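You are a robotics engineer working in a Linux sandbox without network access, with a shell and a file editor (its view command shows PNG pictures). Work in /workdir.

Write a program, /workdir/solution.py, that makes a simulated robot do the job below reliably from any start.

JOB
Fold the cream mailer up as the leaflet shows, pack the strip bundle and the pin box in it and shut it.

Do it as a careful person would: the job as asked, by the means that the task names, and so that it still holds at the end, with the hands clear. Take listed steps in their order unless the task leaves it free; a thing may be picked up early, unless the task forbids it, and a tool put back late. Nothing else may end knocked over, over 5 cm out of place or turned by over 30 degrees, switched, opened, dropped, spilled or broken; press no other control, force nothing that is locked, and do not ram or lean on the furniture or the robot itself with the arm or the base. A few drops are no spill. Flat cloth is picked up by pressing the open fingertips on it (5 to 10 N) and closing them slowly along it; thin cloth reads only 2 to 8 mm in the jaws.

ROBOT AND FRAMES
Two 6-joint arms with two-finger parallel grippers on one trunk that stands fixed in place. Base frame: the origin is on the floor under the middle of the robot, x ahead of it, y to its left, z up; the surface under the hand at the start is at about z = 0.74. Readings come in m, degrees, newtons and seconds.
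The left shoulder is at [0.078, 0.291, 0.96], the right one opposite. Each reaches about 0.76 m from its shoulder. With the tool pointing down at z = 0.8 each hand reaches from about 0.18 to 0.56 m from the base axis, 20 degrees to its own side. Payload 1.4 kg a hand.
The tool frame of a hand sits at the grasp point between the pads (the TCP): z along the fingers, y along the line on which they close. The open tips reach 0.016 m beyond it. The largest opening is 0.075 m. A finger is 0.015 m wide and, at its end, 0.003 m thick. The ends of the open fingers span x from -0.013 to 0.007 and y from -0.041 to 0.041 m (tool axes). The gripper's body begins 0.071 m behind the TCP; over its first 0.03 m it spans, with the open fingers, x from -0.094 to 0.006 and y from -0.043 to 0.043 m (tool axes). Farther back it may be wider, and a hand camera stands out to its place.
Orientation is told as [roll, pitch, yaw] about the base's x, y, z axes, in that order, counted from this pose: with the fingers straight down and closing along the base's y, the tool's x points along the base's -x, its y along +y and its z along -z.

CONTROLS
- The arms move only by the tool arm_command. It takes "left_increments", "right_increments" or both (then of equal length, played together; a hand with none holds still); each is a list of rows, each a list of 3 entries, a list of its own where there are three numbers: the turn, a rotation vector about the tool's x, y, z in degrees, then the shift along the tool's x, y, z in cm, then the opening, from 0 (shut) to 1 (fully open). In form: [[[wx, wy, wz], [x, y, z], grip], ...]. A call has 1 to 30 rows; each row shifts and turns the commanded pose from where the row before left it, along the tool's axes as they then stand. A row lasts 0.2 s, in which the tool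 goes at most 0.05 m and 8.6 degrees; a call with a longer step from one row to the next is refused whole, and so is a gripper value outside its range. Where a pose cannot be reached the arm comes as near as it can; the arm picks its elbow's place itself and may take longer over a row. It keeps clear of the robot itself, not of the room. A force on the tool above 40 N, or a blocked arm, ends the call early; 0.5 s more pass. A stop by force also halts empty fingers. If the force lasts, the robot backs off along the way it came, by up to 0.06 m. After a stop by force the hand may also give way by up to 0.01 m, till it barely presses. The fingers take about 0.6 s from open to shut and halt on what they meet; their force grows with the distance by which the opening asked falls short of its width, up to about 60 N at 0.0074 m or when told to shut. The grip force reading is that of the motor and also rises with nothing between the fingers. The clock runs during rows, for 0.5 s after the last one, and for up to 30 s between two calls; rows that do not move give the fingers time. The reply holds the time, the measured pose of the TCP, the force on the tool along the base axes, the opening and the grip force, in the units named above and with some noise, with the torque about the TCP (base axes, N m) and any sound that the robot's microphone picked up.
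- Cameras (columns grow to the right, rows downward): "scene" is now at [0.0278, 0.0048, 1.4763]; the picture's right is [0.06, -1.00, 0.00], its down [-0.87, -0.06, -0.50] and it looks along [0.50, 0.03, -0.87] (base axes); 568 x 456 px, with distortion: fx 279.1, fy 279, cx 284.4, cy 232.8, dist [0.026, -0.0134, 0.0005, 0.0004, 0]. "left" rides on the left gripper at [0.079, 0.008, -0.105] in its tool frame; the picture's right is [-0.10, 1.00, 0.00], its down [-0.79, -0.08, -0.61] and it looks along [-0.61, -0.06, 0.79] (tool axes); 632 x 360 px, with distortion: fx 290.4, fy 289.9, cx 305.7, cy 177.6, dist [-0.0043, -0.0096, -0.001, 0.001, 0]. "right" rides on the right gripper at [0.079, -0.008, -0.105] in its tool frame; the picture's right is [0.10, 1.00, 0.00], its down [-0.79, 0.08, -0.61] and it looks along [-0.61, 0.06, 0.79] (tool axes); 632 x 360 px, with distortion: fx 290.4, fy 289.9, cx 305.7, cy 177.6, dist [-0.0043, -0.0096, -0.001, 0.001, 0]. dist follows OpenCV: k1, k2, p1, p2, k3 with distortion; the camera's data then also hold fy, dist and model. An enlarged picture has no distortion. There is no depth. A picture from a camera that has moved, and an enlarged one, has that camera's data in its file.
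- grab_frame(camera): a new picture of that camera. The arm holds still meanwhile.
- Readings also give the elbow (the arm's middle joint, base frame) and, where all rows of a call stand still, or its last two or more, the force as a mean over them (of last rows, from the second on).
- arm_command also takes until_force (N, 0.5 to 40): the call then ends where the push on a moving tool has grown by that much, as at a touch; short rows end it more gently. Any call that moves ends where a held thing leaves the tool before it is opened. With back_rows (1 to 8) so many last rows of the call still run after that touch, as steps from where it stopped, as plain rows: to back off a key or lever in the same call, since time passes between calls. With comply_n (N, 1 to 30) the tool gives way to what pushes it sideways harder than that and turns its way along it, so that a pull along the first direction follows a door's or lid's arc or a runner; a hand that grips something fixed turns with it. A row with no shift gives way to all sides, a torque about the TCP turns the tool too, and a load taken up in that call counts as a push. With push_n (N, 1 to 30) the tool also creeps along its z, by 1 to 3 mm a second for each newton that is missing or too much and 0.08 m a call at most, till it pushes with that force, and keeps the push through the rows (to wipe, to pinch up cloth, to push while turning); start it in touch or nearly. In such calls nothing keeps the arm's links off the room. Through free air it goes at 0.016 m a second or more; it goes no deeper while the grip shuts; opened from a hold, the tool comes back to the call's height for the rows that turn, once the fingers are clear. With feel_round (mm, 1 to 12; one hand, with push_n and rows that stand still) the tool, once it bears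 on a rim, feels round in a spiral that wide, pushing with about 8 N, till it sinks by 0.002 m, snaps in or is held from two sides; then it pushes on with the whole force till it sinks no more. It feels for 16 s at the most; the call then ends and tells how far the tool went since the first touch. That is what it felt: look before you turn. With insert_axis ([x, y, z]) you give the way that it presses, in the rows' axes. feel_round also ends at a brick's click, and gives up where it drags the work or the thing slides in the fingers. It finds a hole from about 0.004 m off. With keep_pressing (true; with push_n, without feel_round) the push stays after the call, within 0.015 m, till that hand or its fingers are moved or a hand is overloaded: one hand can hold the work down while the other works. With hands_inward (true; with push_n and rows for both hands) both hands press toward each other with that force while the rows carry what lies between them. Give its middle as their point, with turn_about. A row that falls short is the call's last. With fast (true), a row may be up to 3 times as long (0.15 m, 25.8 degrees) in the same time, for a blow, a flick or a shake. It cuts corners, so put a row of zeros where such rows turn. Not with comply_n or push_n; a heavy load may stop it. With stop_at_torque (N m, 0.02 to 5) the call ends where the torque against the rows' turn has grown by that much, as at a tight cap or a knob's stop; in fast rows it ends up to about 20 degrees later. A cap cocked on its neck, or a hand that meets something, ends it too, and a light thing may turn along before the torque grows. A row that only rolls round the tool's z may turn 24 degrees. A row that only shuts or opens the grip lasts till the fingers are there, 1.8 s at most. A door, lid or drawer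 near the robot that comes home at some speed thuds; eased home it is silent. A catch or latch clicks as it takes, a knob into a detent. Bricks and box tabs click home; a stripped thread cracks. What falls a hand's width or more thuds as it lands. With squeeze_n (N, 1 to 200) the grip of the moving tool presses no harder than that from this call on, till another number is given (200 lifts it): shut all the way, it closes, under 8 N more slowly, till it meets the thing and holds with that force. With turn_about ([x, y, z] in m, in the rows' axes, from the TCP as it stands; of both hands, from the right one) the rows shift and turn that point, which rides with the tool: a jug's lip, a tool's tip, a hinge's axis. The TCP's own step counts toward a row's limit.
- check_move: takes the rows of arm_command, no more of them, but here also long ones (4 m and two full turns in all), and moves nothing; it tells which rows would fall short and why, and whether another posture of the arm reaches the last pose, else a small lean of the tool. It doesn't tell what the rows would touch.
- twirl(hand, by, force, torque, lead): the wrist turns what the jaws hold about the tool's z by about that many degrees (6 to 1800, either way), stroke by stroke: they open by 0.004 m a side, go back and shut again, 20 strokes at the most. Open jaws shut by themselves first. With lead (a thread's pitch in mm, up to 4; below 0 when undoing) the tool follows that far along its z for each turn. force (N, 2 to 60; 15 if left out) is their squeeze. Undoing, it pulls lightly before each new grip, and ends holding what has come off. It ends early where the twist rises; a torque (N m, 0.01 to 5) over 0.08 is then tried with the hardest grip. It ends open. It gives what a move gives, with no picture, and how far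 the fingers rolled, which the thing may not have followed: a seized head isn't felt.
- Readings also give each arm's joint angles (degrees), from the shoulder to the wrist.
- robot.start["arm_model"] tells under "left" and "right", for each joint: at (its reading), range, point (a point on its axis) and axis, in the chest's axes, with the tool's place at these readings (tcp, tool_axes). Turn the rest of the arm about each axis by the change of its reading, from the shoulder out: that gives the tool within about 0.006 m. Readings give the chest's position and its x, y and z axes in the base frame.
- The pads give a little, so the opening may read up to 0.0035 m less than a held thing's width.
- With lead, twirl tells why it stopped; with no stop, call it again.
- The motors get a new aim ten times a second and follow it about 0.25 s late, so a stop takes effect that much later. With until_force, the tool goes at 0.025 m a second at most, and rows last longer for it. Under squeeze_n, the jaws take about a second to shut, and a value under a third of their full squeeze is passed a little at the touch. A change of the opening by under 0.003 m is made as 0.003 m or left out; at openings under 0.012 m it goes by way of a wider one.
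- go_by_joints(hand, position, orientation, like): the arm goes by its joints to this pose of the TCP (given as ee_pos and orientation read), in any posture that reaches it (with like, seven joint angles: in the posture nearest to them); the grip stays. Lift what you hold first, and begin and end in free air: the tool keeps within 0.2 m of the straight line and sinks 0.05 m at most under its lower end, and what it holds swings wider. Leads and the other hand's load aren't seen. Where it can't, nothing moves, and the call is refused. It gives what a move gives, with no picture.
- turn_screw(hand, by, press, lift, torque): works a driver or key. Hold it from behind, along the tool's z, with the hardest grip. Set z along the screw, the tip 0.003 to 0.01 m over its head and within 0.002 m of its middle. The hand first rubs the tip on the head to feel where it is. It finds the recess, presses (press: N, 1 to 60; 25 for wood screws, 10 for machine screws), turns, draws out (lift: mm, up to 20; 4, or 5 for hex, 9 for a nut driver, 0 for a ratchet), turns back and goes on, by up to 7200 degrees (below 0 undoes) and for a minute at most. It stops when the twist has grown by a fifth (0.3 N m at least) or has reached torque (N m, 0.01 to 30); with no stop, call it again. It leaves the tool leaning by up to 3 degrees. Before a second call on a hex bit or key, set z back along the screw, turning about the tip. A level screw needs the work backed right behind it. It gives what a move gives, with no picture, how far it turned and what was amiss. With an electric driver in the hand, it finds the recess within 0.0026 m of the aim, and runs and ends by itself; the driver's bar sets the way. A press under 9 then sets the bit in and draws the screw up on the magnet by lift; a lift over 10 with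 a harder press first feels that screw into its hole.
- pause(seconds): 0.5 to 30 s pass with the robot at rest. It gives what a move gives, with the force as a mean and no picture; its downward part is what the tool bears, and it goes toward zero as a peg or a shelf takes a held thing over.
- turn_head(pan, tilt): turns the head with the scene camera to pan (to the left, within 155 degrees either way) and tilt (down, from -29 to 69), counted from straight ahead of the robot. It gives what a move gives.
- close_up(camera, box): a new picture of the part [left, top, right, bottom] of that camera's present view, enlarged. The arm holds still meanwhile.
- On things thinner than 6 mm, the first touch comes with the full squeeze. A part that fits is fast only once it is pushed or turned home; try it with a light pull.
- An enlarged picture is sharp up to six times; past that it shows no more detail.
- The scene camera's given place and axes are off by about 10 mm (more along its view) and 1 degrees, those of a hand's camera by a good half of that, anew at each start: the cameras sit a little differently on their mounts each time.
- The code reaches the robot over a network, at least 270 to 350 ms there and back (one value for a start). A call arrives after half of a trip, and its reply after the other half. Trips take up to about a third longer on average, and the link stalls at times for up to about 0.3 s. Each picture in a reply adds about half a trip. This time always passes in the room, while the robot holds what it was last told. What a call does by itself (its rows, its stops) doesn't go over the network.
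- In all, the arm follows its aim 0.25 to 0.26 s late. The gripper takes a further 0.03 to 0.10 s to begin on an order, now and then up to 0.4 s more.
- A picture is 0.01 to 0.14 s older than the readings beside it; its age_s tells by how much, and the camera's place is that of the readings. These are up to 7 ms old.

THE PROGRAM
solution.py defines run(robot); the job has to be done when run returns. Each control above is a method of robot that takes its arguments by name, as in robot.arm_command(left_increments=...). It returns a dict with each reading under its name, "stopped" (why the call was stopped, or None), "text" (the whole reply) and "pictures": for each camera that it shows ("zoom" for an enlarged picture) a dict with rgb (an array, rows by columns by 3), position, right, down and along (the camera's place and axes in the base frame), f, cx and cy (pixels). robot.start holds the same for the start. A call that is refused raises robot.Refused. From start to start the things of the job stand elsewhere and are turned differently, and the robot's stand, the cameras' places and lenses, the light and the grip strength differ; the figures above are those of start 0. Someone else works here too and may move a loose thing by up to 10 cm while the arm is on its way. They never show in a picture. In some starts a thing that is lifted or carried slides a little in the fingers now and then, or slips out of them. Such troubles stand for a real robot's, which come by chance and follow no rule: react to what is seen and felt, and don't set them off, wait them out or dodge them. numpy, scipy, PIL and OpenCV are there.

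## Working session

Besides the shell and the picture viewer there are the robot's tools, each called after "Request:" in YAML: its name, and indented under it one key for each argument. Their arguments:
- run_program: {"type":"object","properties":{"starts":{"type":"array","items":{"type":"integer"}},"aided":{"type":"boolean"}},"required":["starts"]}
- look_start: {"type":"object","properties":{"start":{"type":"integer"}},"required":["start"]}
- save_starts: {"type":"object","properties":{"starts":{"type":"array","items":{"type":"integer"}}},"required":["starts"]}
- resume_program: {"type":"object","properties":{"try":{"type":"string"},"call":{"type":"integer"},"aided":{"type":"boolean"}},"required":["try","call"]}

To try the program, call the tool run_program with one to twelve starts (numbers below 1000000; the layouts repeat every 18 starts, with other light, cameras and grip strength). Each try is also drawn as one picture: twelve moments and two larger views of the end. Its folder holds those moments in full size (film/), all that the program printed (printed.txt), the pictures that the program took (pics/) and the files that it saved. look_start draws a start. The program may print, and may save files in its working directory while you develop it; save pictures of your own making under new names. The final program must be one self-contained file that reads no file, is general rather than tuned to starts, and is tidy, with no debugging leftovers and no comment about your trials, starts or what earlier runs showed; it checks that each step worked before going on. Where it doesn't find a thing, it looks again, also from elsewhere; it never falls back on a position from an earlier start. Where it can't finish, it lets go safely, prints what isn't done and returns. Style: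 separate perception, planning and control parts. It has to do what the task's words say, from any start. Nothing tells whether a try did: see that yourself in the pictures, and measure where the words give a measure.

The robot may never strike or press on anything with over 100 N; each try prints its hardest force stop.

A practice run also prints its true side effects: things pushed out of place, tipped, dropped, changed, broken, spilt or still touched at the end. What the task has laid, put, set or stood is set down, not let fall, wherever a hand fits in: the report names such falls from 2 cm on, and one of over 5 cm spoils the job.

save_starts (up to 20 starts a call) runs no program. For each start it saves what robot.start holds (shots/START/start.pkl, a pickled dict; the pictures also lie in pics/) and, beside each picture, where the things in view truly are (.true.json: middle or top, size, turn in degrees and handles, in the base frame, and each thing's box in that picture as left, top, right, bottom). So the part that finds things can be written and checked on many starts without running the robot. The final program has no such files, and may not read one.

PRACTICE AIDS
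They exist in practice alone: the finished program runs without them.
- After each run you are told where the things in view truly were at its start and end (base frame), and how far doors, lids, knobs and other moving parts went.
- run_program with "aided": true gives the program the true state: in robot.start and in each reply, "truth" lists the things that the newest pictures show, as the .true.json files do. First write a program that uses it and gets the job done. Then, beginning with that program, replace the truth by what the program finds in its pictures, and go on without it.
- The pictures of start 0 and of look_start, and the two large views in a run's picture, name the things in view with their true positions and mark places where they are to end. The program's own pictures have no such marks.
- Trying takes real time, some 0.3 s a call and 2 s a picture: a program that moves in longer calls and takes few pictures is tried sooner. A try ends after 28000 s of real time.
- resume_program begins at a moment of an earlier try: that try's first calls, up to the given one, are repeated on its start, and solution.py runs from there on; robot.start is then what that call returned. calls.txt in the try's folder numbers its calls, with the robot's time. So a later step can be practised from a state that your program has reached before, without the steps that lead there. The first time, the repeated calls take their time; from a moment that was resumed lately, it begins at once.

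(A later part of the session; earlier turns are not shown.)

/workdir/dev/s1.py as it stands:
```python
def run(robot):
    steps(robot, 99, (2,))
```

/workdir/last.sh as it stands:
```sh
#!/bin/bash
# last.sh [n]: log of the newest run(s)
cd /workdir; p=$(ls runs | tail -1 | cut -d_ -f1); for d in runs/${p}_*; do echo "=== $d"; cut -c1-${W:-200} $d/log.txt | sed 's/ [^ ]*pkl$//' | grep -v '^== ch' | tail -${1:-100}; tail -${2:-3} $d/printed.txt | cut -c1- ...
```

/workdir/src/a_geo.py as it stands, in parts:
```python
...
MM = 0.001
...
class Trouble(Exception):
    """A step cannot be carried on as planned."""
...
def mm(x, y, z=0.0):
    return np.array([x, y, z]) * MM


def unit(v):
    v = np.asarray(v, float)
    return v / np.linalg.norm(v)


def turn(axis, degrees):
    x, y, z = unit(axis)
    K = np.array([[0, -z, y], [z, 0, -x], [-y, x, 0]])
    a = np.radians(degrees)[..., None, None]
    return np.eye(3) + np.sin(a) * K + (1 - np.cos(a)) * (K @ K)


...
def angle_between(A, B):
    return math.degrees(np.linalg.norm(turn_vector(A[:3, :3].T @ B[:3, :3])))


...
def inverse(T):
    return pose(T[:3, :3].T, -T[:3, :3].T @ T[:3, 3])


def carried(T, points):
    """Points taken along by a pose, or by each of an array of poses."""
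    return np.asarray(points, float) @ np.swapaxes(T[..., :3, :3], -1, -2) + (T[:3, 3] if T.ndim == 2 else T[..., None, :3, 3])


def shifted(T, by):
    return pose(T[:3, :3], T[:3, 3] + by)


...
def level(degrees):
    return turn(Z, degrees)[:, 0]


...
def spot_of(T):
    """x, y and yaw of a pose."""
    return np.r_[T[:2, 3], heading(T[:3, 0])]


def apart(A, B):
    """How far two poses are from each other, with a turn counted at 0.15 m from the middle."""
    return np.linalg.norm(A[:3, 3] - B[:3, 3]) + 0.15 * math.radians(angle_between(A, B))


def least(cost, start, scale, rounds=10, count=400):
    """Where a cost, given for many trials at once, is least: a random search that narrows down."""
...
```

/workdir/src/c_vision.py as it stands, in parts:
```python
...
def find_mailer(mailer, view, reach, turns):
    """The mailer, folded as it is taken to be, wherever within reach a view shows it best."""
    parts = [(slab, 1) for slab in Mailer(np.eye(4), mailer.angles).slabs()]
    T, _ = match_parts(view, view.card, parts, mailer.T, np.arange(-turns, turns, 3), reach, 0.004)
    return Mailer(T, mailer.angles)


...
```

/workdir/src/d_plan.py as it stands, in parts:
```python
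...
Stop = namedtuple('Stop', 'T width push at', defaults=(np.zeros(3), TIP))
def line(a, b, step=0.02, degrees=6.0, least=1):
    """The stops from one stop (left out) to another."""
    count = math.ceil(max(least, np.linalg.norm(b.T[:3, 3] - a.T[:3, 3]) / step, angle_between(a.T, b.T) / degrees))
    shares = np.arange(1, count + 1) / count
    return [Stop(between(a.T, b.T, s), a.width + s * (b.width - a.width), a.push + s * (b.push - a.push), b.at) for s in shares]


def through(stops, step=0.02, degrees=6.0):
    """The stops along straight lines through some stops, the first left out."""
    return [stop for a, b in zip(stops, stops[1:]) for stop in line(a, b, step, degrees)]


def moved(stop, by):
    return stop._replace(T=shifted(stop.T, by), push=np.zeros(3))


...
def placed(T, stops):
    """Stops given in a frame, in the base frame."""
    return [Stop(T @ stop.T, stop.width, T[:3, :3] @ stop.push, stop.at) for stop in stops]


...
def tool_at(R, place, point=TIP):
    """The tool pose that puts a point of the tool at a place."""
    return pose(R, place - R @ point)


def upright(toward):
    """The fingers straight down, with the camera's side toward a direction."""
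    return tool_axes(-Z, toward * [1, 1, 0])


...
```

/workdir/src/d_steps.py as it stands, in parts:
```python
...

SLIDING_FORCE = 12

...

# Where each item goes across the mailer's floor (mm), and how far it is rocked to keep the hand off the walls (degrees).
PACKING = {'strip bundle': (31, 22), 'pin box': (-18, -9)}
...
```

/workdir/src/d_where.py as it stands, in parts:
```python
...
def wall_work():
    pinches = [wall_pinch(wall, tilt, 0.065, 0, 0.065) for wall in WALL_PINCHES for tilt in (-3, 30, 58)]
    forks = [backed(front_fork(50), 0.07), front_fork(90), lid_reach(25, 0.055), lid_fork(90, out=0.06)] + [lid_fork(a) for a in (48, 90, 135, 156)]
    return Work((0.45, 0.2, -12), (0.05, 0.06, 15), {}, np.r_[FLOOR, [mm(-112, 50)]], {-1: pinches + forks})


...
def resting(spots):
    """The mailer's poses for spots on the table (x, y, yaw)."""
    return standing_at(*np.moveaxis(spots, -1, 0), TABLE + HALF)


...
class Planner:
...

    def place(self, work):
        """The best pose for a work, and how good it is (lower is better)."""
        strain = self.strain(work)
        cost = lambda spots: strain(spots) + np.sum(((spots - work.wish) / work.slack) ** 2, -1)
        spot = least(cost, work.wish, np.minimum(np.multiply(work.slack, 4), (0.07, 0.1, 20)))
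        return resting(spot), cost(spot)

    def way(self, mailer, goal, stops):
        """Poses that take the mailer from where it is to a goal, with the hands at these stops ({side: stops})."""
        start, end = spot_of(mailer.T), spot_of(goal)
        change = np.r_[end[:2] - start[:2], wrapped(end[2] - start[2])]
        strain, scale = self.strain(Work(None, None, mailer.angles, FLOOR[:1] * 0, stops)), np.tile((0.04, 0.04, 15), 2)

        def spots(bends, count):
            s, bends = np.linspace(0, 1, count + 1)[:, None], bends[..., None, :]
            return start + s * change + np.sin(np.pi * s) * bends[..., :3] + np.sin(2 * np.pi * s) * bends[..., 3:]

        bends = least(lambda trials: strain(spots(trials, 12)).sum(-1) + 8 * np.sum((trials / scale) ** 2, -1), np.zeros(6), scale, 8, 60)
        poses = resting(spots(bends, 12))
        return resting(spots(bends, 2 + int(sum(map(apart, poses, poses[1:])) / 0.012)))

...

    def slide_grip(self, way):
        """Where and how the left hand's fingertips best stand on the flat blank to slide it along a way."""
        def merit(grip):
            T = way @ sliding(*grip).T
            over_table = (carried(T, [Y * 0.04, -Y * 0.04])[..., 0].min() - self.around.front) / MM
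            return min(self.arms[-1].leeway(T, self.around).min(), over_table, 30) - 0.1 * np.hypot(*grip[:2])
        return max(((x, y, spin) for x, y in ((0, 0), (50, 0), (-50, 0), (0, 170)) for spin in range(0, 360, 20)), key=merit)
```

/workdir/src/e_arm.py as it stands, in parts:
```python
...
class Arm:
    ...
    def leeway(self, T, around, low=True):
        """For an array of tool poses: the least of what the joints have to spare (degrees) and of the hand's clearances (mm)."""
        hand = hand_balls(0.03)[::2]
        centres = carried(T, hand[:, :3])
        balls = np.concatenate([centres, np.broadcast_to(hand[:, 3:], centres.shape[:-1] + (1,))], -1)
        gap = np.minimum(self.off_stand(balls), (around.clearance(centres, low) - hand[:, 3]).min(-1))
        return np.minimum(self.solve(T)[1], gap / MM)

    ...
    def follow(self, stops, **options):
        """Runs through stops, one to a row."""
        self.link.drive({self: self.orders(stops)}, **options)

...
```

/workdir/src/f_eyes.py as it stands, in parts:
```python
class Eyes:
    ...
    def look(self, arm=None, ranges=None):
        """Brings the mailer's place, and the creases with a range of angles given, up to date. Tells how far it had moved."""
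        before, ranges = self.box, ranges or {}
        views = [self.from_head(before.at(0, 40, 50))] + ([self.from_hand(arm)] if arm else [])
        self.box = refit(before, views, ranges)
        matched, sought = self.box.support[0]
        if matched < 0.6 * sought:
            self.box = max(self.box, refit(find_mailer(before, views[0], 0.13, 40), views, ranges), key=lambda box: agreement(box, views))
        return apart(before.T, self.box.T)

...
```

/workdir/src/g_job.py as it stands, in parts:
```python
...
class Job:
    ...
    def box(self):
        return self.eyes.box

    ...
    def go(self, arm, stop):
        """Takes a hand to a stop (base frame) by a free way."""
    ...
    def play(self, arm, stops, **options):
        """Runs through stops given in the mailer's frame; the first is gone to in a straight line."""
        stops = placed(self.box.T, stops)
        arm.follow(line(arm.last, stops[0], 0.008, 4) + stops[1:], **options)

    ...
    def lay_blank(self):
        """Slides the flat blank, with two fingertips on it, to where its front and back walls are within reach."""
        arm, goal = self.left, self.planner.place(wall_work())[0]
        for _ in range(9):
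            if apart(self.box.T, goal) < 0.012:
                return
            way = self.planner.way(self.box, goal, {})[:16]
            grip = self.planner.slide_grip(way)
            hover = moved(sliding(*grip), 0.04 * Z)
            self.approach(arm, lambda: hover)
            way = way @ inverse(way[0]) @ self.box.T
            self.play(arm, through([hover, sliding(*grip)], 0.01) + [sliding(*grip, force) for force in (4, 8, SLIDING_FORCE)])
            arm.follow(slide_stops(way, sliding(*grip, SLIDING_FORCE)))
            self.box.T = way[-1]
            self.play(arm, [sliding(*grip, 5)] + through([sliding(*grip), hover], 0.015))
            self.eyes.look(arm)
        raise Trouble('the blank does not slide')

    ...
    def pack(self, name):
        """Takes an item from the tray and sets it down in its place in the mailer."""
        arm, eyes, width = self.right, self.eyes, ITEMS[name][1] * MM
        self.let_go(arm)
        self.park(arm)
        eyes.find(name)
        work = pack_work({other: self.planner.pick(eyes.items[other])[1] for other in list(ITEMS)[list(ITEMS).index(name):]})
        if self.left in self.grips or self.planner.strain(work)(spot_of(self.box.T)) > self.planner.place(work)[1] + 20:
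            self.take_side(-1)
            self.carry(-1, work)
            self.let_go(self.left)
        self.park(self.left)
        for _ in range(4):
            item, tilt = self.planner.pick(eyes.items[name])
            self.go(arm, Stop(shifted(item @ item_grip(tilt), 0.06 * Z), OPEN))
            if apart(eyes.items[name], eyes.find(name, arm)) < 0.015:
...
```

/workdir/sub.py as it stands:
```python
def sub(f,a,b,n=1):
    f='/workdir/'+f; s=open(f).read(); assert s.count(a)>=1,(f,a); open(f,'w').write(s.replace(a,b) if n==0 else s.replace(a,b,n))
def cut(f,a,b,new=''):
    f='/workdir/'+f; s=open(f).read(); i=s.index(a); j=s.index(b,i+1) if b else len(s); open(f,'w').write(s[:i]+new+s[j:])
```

```bash
cd /workdir && python3 - <<'E'
from sub import *
cut('src/d_where.py','    def slide_grip(self, way):',None,'''    def slide_grip(self, way):
        """Where the left hand's fingertips best stand to slide the flat blank along a way: on a panel that has to shift more than to turn."""
        def merit(choice):
            grip, radius = choice
            T = way @ grip.T
            over_table = (carried(T, [Y * 0.04, -Y * 0.04])[..., 0].min() - self.around.front) / MM
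            spare = min(self.arms[-1].leeway(np.r_[T, [shifted(T[0], 0.04 * Z)]], self.around).min(), over_table)
            twisting = radius * MM * math.radians(angle_between(T[0], T[-1])) / (np.linalg.norm(T[0, :3, 3] - T[-1, :3, 3]) + 0.01)
            return min(spare - 6, 0) + 0.01 * min(spare, 30) - 3 * twisting
        return max(((sliding(x, y, spin + end), radius) for x, y, spin, radius in SLIDING_PANELS for end in (0, 180, -30, 30, 150, 210)), key=merit)[0]


''')
sub('src/d_where.py','def way(self, mailer, goal, stops):','def way(self, mailer, goal, stops, step=0.012):')
sub('src/d_where.py','poses[1:])) / 0.012','poses[1:])) / step')
cut('src/d_steps.py','SLIDING_FORCE = 12','# Where each item goes','''# The panels by which the flat blank may be slid: x and y (mm), the camera's side (degrees), and the panel's radius (mm).
SLIDING_PANELS = [(123, 0, 0, 65), (-123, 0, 0, 65), (187, 0, 0, 60), (-187, 0, 0, 60), (0, -84, 90, 95), (0, 86, 90, 95), (0, 251, 90, 80), (0, 0, 0, 110)]


def sliding(x, y, spin):
    """Both open fingertips on the flat blank."""
    return Stop(tool_at(upright(level(spin)), mm(x, y, 1.5)), 0.072)


def slide_stops(way, grip, force):
    """The stops, in the base frame, that press on the blank and slide it along a way; each pushes ahead against the table's friction."""
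    poses = way @ grip.T
    ahead = [Stop(T, grip.width, force * (0.35 * unit(step) - Z)) for T, step in zip(poses[1:], np.diff(poses[:, :3, 3], axis=0) + 1e-9)]
    return [Stop(poses[0], grip.width, -share * force * Z) for share in (0.3, 0.6, 1)] + ahead + [Stop(poses[-1], grip.width, -0.4 * force * Z)]


''')
cut('src/g_job.py','        arm, goal = self.left, self.planner.place(wall_work())[0]','        raise Trouble(\'the blank does not slide\')','''        arm, work = self.left, wall_work()
        goal, cost = self.planner.place(work)
        for _ in range(12):
            if apart(self.box.T, goal) < 0.008 or self.planner.cost(work)(spot_of(self.box.T)) < cost + 10:
                return
            way = self.planner.way(self.box, goal, {}, 0.004)[:30]
            grip = self.planner.slide_grip(way)
            self.go(arm, placed(self.box.T, [moved(grip, 0.04 * Z)])[0])
            if self.eyes.look(arm) < 0.015:
                way = way @ inverse(way[0]) @ self.box.T
                self.play(arm, through([moved(grip, 0.04 * Z), grip], 0.01))
                stops = slide_stops(way, grip, 12)
                arm.follow(stops + line(moved(stops[-1], 0), moved(stops[-1], 0.04 * Z), 0.015))
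                self.box.T = way[len(way) * 3 // 4]
                self.eyes.look(arm)
''')
cut('src/d_where.py','    def place(self, work):','    def way(','''    def cost(self, work):
        strain = self.strain(work)
        return lambda spots: strain(spots) + np.sum(((spots - work.wish) / work.slack) ** 2, -1)

    def place(self, work):
        """The best pose for a work, and its cost."""
        cost = self.cost(work)
        spot = least(cost, work.wish, np.minimum(np.multiply(work.slack, 4), (0.07, 0.1, 20)))
        return resting(spot), cost(spot)

''')
sub('src/g_job.py','self.planner.strain(work)(spot_of(self.box.T)) > self.planner.place(work)[1] + 20','self.planner.cost(work)(spot_of(self.box.T)) > self.planner.place(work)[1] + 20')
sub('src/f_eyes.py','find_mailer(before, views[0], 0.13, 40)','find_mailer(before, views[0], 0.13, 60)')
sub('src/d_where.py','(0.05, 0.06, 15)','(0.04, 0.05, 8)')
E
echo "def run(robot):
    steps(robot, 99)" > dev/s1.py; ./mk.sh s1
```

```text
built
```

Request:
resume_program:
  try: "061_start2"
  call: 22
  aided: true

```text
start 2: the program ran to its end; ended at 360 s after 135 calls; force stops 0; side effects: kit box front is still touched; picture: runs/064_start2/film.png
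truly, at the start (base frame, m): cream mailer middle [0.408, 0.201, 0.741], turned 61.0 degrees; strip bundle middle [0.37, -0.144, 0.756], turned 113.0 degrees; cream mailer inside top [0.404, 0.203, 0.743], turned 61.0 degrees; pin box middle [0.453, -0.108, 0.756], turned 106.0 degrees; cream mailer back wall middle [0.333, 0.244, 0.741], turned to -0.0 degrees (shut 90.0, open 0.0); cream mailer left back ear middle [0.278, 0.143, 0.741], turned to 0.0 degrees (shut 90.0, open 0.0); cream mailer left outer wall middle [0.347, 0.094, 0.741], turned to -0.0 degrees (shut 90.0, open 0.0); cream mailer left wall top middle [0.331, 0.066, 0.741], turned to 0.0 degrees (shut 90.0, open 0.0); cream mailer front wall middle [0.482, 0.159, 0.741], turned to 0.0 degrees (shut 90.0, open 0.0); cream mailer lid middle [0.259, 0.285, 0.741], turned to -0.0 degrees (shut 90.0, open 0.0); cream mailer left front ear middle [0.425, 0.06, 0.741], turned to -0.0 degrees (shut 90.0, open 0.0); cream mailer left lid wing middle [0.208, 0.195, 0.741], turned to 0.0 degrees (shut 90.0, open 0.0); cream mailer left inner wall middle [0.315, 0.037, 0.741], turned to 0.0 degrees (shut 90.0, open 0.0); cream mailer right back ear middle [0.39, 0.343, 0.741], turned to 0.0 degrees (shut 90.0, open 0.0); cream mailer right outer wall middle [0.468, 0.308, 0.741], turned to -0.0 degrees (shut 90.0, open 0.0); cream mailer right lid wing middle [0.31, 0.376, 0.741], turned to 0.0 degrees (shut 90.0, open 0.0)
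truly, at the end (base frame, m): cream mailer middle [0.396, 0.267, 0.741], turned -80.0 degrees; strip bundle middle [0.37, -0.144, 0.756], turned 113.0 degrees; cream mailer inside top [0.4, 0.267, 0.743], turned -80.0 degrees; pin box middle [0.453, -0.108, 0.756], turned 106.0 degrees; cream mailer left front ear middle [0.32, 0.37, 0.77], turned to 0.2 degrees (shut 90.0, open 0.0); cream mailer front wall middle [0.34, 0.257, 0.771], turned to 89.9 degrees (shut 90.0, open 0.0); cream mailer right lid wing middle [0.509, 0.181, 0.849], turned to 0.3 degrees (shut 90.0, open 0.0); cream mailer left outer wall middle [0.374, 0.388, 0.742], turned to 0.2 degrees (shut 90.0, open 0.0); cream mailer left wall top middle [0.369, 0.42, 0.742], turned to 0.5 degrees (shut 90.0, open 0.0); cream mailer right back ear middle [0.455, 0.187, 0.777], turned to 92.4 degrees (shut 90.0, open 0.0); cream mailer back wall middle [0.462, 0.279, 0.769], turned to 68.1 degrees (shut 90.0, open 0.0); cream mailer left back ear middle [0.445, 0.392, 0.766], turned to -7.5 degrees (shut 90.0, open 0.0); cream mailer left inner wall middle [0.363, 0.452, 0.742], turned to -0.0 degrees (shut 90.0, open 0.0); cream mailer right wall top middle [0.423, 0.113, 0.742], turned to 0.1 degrees (shut 90.0, open 0.0); cream mailer right front ear middle [0.38, 0.175, 0.77], turned to 95.0 degrees (shut 90.0, open 0.0); cream mailer right inner wall middle [0.429, 0.081, 0.742], turned to -0.1 degrees (shut 90.0, open 0.0)
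truly, parts that move: cream mailer back wall turns from 90 (shut) to 0 (open) degrees: -0 at the start, -0.1 to 145.1 on the way, 68.1 at the end; cream mailer left back ear turns from 90 (shut) to 0 (open) degrees: 0 at the start, -20.1 to 9.8 on the way, -7.5 at the end; cream mailer left outer wall turns from 90 (shut) to 0 (open) degrees: -0 at the start, -0 to 0.7 on the way, 0.2 at the end; cream mailer left wall top turns from 90 (shut) to 0 (open) degrees: 0 at the start, 0 to 0.5 on the way, 0.5 at the end; cream mailer front wall turns from 90 (shut) to 0 (open) degrees: 0 at the start, 0 to 98.3 on the way, 89.9 at the end; cream mailer lid turns from 90 (shut) to 0 (open) degrees: -0 at the start, -1.9 to 17 on the way, 3.5 at the end; cream mailer left front ear turns from 90 (shut) to 0 (open) degrees: -0 at the start, -0 to 0.2 on the way, 0.2 at the end; cream mailer left lid wing turns from 90 (shut) to 0 (open) degrees: 0 at the start, 0 to 0.1 on the way, -0 at the end
```

```bash
cd /workdir && ./last.sh
```

```text
=== runs/064_start2
resumed from /workdir/states/41.0_0.2108_0.5160_1.0071_0.2009_-0.5019_0.9994.pkl 0.0004
--- 2 slide the blank within reach  t=41
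     place [0.438, 0.191, -12.55] 0 strain 0
  3  look l 219/249 113/122 moved 3 err [0.  0.4 2.2]  | 
  8  look l 226/235 101/108 moved 16 err [0.7 4.3 2.4]  | 
     FIXED
 11  look l 302/309 60/60 moved 4 err [ 0.5 -2.1 -0.3]  | 
 16  look l 313/318 62/65 moved 18 err [ 0.8 -1.9  2.5]  | 
 19  look l 287/291 156/177 moved 4 err [ 0.7 -0.8  1.2]  | 
 23  look l 308/309 155/169 moved 9 err [ 0.  -0.5  2.3]  | 
--- 3 calibrate the right arm  t=90
 41  look - 303/306 moved 2 err [ 0.1 -0.1  1.4]  | 
   cal right [ 0.3  0.1  0.4  1.   2.2 -2.1] [-0.8 -0.1  0.1 -6.8 -7.5  2.7]
--- 4 raise the front wall  t=128
     place [0.438, 0.191, -12.55] 0 strain 0
 45  look l 112/115 86/87 moved 4 err [ 0.   2.3 -0. ] front=-1(0) | 
 53  look l 110/113 86/88 moved 1 err [-0.2  1.7  0.3] front=9(9) | 
 61  look l 119/126 111/114 moved 3 err [0.7 2.6 0.5] front=33(34) | 
 69  look l 116/122 82/101 moved 4 err [-0.1  1.4 -0.7] front=55(55) | 
--- 5 raise the back wall  t=195
     place [0.438, 0.191, -12.55] 0 strain 0
 73  look l 207/216 74/82 moved 1 err [-0.1  0.5 -0.3]  | 
 77  look l 211/221 77/82 moved 12 err [ 0.2 -1.2 -0.1]  | 
 80  look l 291/301 181/185 moved 2 err [ 0.3 -1.1  0.6] back=-0(-0) | 
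 88  look l 173/261 95/157 moved 7 err [1.  3.  4.8] back=-0(6) | 
     FIXED
 96  look l 217/231 109/127 moved 4 err [ 0.4 -0.8  1.9] back=25(25) | 
 99  look l 325/346 165/239 moved 3 err [ 0.4 -1.4 -0.4] back=25(25) | 
107  look l 273/343 207/373 moved 12 err [ 0.   4.3 -0.7] back=88(85) | 
     FIXED
--- 6 fold the right ears in  t=287
111  look l 136/229 172/227 moved 3 err [-0.2 -0.9 -0.8] front=55(53) | 
     place [0.384, 0.26, -80.163] 0 strain 0
115  look - 289/341 moved 8 err [ 0.9 -4.6 -0.3]  | 
     FIXED
119  look r 294/323 61/94 moved 4 err [0.7 1.2 1.7] ear_b+=-9(-8) back=84(81) | 
124  look r 313/338 138/190 moved 2 err [0.8 0.5 1.3] ear_b+=93(92) back=71(68) | 
127  look r 302/322 239/272 moved 5 err [ 1.1 -2.7  2.1] ear_f+=-1(0) front=90(90) | 
     FIXED
132  look r 339/358 174/270 moved 4 err [0.8 0.1 1.9] ear_f+=95(95) front=90(90) | 
--- 7 roll the right wall  t=356
TROUBLE the right arm does not reach ['steps:1888', 'roll_side:1654', 'stand_back:1643', 'play:1447', 'follow:1282', 'orders:1275']
     front=90 back=68 ear_f+=95 ear_b+=92 ear_b-=-8 | [0.396, 0.267, 0.741] -80.0 t0 [0.002, 0.0]
```

```bash
cd /workdir && wc -l src/* && cat mk.sh ck.sh last.sh && cat src/a_geo.py src/b_model.py
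```

```text
  154 src/a_geo.py
  119 src/b_model.py
  357 src/c_vision.py
  110 src/d_plan.py
  190 src/d_steps.py
  142 src/d_where.py
  234 src/e_arm.py
   88 src/f_eyes.py
  363 src/g_job.py
 1757 total
#!/bin/bash
# mk.sh [experiment]: build solution.py (with dev helpers if an experiment is named)
cd /workdir
if [ -n "$1" ]; then cat src/*.py dev/dev.py dev/$1.py > solution.py; else cat src/*.py > solution.py; fi
python3 -m py_compile solution.py && echo built
#!/bin/bash
# ck.sh: checkpoints of the newest run as resume call numbers
cd /workdir; for d in runs/$(ls runs | tail -1 | cut -d_ -f1)_*; do echo $d $(grep "== checkpoint" $d/log.txt | sed 's/== checkpoint //; s/ [^ ]*pkl$//; s/ call //') " first call: $(head -1 $d/calls.txt)  pauses: $(grep pause $d/calls.txt | tail -12 | cut -d' ' -f1 | tr '\n' ' ')"; done
#!/bin/bash
# last.sh [n]: log of the newest run(s)
cd /workdir; p=$(ls runs | tail -1 | cut -d_ -f1); for d in runs/${p}_*; do echo "=== $d"; cut -c1-${W:-200} $d/log.txt | sed 's/ [^ ]*pkl$//' | grep -v '^== ch' | tail -${1:-100}; tail -${2:-3} $d/printed.txt | cut -c1-250; done
import math
import re
from collections import namedtuple

import cv2
import numpy as np
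from scipy import ndimage
from scipy.optimize import least_squares
from scipy.sparse.csgraph import shortest_path
from scipy.spatial import cKDTree
from scipy.spatial.distance import cdist
from scipy.spatial.transform import Rotation

MM = 0.001
X, Y, Z = np.eye(3)


class Trouble(Exception):
    """A step cannot be carried on as planned."""


# ================================================================ geometry

def mm(x, y, z=0.0):
    return np.array([x, y, z]) * MM


def unit(v):
    v = np.asarray(v, float)
    return v / np.linalg.norm(v)


def turn(axis, degrees):
    x, y, z = unit(axis)
    K = np.array([[0, -z, y], [z, 0, -x], [-y, x, 0]])
    a = np.radians(degrees)[..., None, None]
    return np.eye(3) + np.sin(a) * K + (1 - np.cos(a)) * (K @ K)


def turn_vector(R):
    return Rotation.from_matrix(R).as_rotvec()


def angle_between(A, B):
    return math.degrees(np.linalg.norm(turn_vector(A[:3, :3].T @ B[:3, :3])))


def wrapped(degrees):
    return (degrees + 180) % 360 - 180


def pose(R, p):
    T = np.zeros(np.shape(R)[:-2] + (4, 4))
    T[..., :3, :3], T[..., :3, 3], T[..., 3, 3] = R, p, 1
    return T


def inverse(T):
    return pose(T[:3, :3].T, -T[:3, :3].T @ T[:3, 3])


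def carried(T, points):
    """Points taken along by a pose, or by each of an array of poses."""
    return np.asarray(points, float) @ np.swapaxes(T[..., :3, :3], -1, -2) + (T[:3, 3] if T.ndim == 2 else T[..., None, :3, 3])


def shifted(T, by):
    return pose(T[:3, :3], T[:3, 3] + by)


def swung(axis, degrees, about):
    R = turn(axis, degrees)
    return pose(R, about - R @ about)


def between(A, B, share):
    R = A[:3, :3] @ Rotation.from_rotvec(share * turn_vector(A[:3, :3].T @ B[:3, :3])).as_matrix()
    return pose(R, A[:3, 3] + share * (B[:3, 3] - A[:3, 3]))


def twist(d, about):
    """The motion made of a small turn d[:3] about a point and a shift d[3:]."""
    R = Rotation.from_rotvec(d[:3]).as_matrix()
    return pose(R, about - R @ about + d[3:])


def untwist(A, B, about):
    """The turn about a point and the shift that take pose B to pose A."""
    D = A @ inverse(B)
    return np.r_[turn_vector(D[:3, :3]), carried(D, about) - about]


def spread(degrees, millimetres):
    """Standard deviations of a pose: three turns, three shifts."""
    return np.r_[np.radians(np.broadcast_to(degrees, 3)), MM * np.broadcast_to(millimetres, 3)]


def heading(v):
    return math.degrees(math.atan2(v[1], v[0]))


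def level(degrees):
    return turn(Z, degrees)[:, 0]


def in_polygon(xy, loop):
    a, b = loop[None], np.roll(loop, -1, 0)[None]
    x, y = xy[:, :1], xy[:, 1:2]
    spans = (a[..., 1] > y) != (b[..., 1] > y)
    cross = a[..., 0] + (y - a[..., 1]) * (b[..., 0] - a[..., 0]) / (b[..., 1] - a[..., 1] + 1e-12)
    return np.sum(spans & (x < cross), 1) % 2 == 1


def along_sides(loop, step):
    return np.vstack([np.linspace(a, b, math.ceil(np.linalg.norm(b - a) / step), endpoint=False) for a, b in zip(loop, np.roll(loop, -1, 0))])


def fill(loop, step):
    """Points all over a polygon and along its sides."""
    grid = lattice(*[np.arange(a + step / 2, b, step) for a, b in zip(loop.min(0), loop.max(0))]).reshape(-1, 2)
    return np.vstack([grid[in_polygon(grid, loop)], along_sides(loop, step)])


def lattice(*axes):
    return np.stack(np.meshgrid(*axes, indexing='ij'), -1)


def block(x, y, z):
    return lattice(x, y, z).reshape(-1, 3) * MM


def standing_at(x, y, yaw, z):
    return pose(turn(Z, yaw), np.stack(np.broadcast_arrays(x, y, z), -1))


def spot_of(T):
    """x, y and yaw of a pose."""
    return np.r_[T[:2, 3], heading(T[:3, 0])]


def apart(A, B):
    """How far two poses are from each other, with a turn counted at 0.15 m from the middle."""
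    return np.linalg.norm(A[:3, 3] - B[:3, 3]) + 0.15 * math.radians(angle_between(A, B))


def least(cost, start, scale, rounds=10, count=400):
    """Where a cost, given for many trials at once, is least: a random search that narrows down."""
    rng, best = np.random.default_rng(0), np.array(start, float)
    for k in range(rounds):
        trials = np.vstack([best, best + rng.normal(size=(count, len(best))) * scale * 0.73 ** k])
        best = trials[np.argmin(cost(trials))]
    return best


# ================================================================ the mailer
TABLE = 0.74
HALF = 0.0015   # half the board's thickness


def _arc(cx, cy, rx, ry, a0, a1, n):
    return [(cx + rx * math.cos(a), cy + ry * math.sin(a)) for a in np.radians(np.linspace(a0, a1, n))]


def _mirror(pts):
    return [(-x, y) for x, y in pts]


def _panels():
    """name -> (parent, hinge point, hinge axis, outline in mm, indices of outline edges that are creases)."""
    notch = _arc(0, -115, 11, 11, 180, 0, 7)
    tuck = [(77.4, 225.3)] + _arc(53.4, 253.9, 24, 24, 0, 90, 5)
    out = {
        'floor': (None, (0, 0), (1, 0), [(-93.3, -56.5), (93.3, -56.5), (93.3, 56.5), (-93.3, 56.5)], (0, 1, 2, 3)),
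        'front': ('floor', (0, -56.5), (-1, 0), [(-90, -56.5), (-90, -115)] + notch + [(90, -115), (90, -56.5)], (-1,)),
        'back': ('floor', (0, 56.5), (1, 0), [(90, 56.5), (90, 115.6), (-90, 115.6), (-90, 56.5)], (1, -1)),
        'lid': ('back', (0, 115.6), (1, 0), [(82, 115.6), (82, 225.3), (-82, 225.3), (-82, 115.6)], (0, 1, 2, 3)),
        'tuck': ('lid', (0, 225.3), (1, 0), tuck + _mirror(tuck)[::-1], (-1,)),
    }
    ear = [(89.8, 59.6), (138.2, 59.6), (142, 63.2), (142, 97.6), (117, 111.4), (89.8, 113.4)]
    side = {
        'ear_f': ('front', 89.8, [(x, -y) for x, y in ear], (-1,)),
        'ear_b': ('back', 89.8, ear, (-1,)),
        'outer': ('floor', 93.3, [(93.3, -58), (152.2, -58), (152.2, 58), (93.3, 58)], (1, 3)),
        'top': ('outer', 152.2, [(152.2, -53.8), (158.8, -53.5), (158.8, 53.5), (152.2, 53.8)], (1, 3)),
        'inner': ('top', 158.8, [(158.8, -53.5), (215.7, -50.8), (215.7, 50.8), (158.8, 53.5)], (-1,)),
        'wing': ('lid', 82, [(82, 117.6), (90, 119.4), (99.5, 123.8), (109.5, 132.4), (120, 144.7), (131.8, 165),
                             (131.8, 201), (82, 218.7)], (-1,)),
    }
    for s, tag in ((1, '+'), (-1, '-')):
        for name, (parent, x, pts, creases) in side.items():
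            parent += tag if parent in side else ''
            out[name + tag] = (parent, (s * x, 0), (0, -s), pts if s > 0 else _mirror(pts), creases)
    return out


PANELS = _panels()
NAMES = list(PANELS)
FOLDS = NAMES[1:]
ROLLED = {'ear_f': 90, 'ear_b': 90, 'outer': 90, 'top': 80, 'inner': 99}     # the creases of a finished side wall


def sided(name, side):
    return name + '+-'[side < 0]


class Shape:
    """The panels in metres, with points along their cut edges and their creases that the pictures are matched to."""

    def __init__(self):
        self.outline, self.hinge, self.sheet, self.slab, below, marks = {}, {}, {}, {}, {}, []
        for k, (name, (parent, at, axis, outline, creases)) in enumerate(PANELS.items()):
            loop = self.outline[name] = np.array(outline, float) * MM
            self.hinge[name] = (mm(*at), np.r_[axis, 0.0])
            self.sheet[name] = fill(loop, 0.008) @ np.eye(3)[:2]
            rim = along_sides(loop, 0.02) @ np.eye(3)[:2]
            self.slab[name] = np.r_[rim + HALF * Z, rim - HALF * Z]
            below[name] = below[parent] + [name] if parent else []
            after = np.roll(loop, -1, 0)
            sense = np.sign(np.sum(loop[:, 0] * after[:, 1] - loop[:, 1] * after[:, 0]))
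            for i, (a, b) in enumerate(zip(loop, after)):
                count = max(1, round(np.linalg.norm(b - a) / 0.006))
                crease = i in np.mod(creases, len(loop))
                if not crease or (parent and i == len(loop) - 1):
                    outward = sense * unit([b[1] - a[1], a[0] - b[0], 0])
                    marks += [(np.r_[a + (j + 0.5) / count * (b - a), 0], outward, k, crease) for j in range(count)]
        self.points, self.normals, self.owners, self.creases = map(np.array, zip(*marks))
        self.moved_by = np.array([[fold in below[name] for fold in FOLDS] for name in NAMES])


SHAPE = Shape()


class Mailer:
    """Where the mailer's floor lies (T) and how far each crease is folded (degrees)."""

    def __init__(self, T, angles=None):
        self.T = T.copy()
        self.angles = {name: 0.0 for name in FOLDS}
        self.angles.update(angles or {})

    def with_angles(self, changes):
        return Mailer(self.T, {**self.angles, **changes})

    def frames(self):
        out = {'floor': self.T}
        for name in FOLDS:
            at, axis = SHAPE.hinge[name]
            R = turn(axis, self.angles[name])
            out[name] = out[PANELS[name][0]] @ pose(R, at - R @ at)
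        return out

    def at(self, x, y, z=0.0, panel='floor'):
        """The place of a point given in mm on the flat blank, carried along by a panel."""
        T = self.T if panel == 'floor' else self.frames()[panel]
        return carried(T, mm(x, y, z))

    def slabs(self):
        return [carried(T, SHAPE.slab[name]) for name, T in self.frames().items()]

    def cloud(self):
        return np.vstack([carried(T, SHAPE.sheet[name]) for name, T in self.frames().items()])


# The things to pack: length, width and height (mm).
ITEMS = {'strip bundle': (115, 38, 17), 'pin box': (75, 45, 17)}
ON_TRAY, ON_TABLE = TABLE + 0.016, TABLE + 0.0085    # the height of their middles


def springs_back_to(degrees):
    """The angle at which a crease comes to rest after it was held folded so far for a few seconds."""
    return max(0.0, 0.62 * degrees - 8)
```

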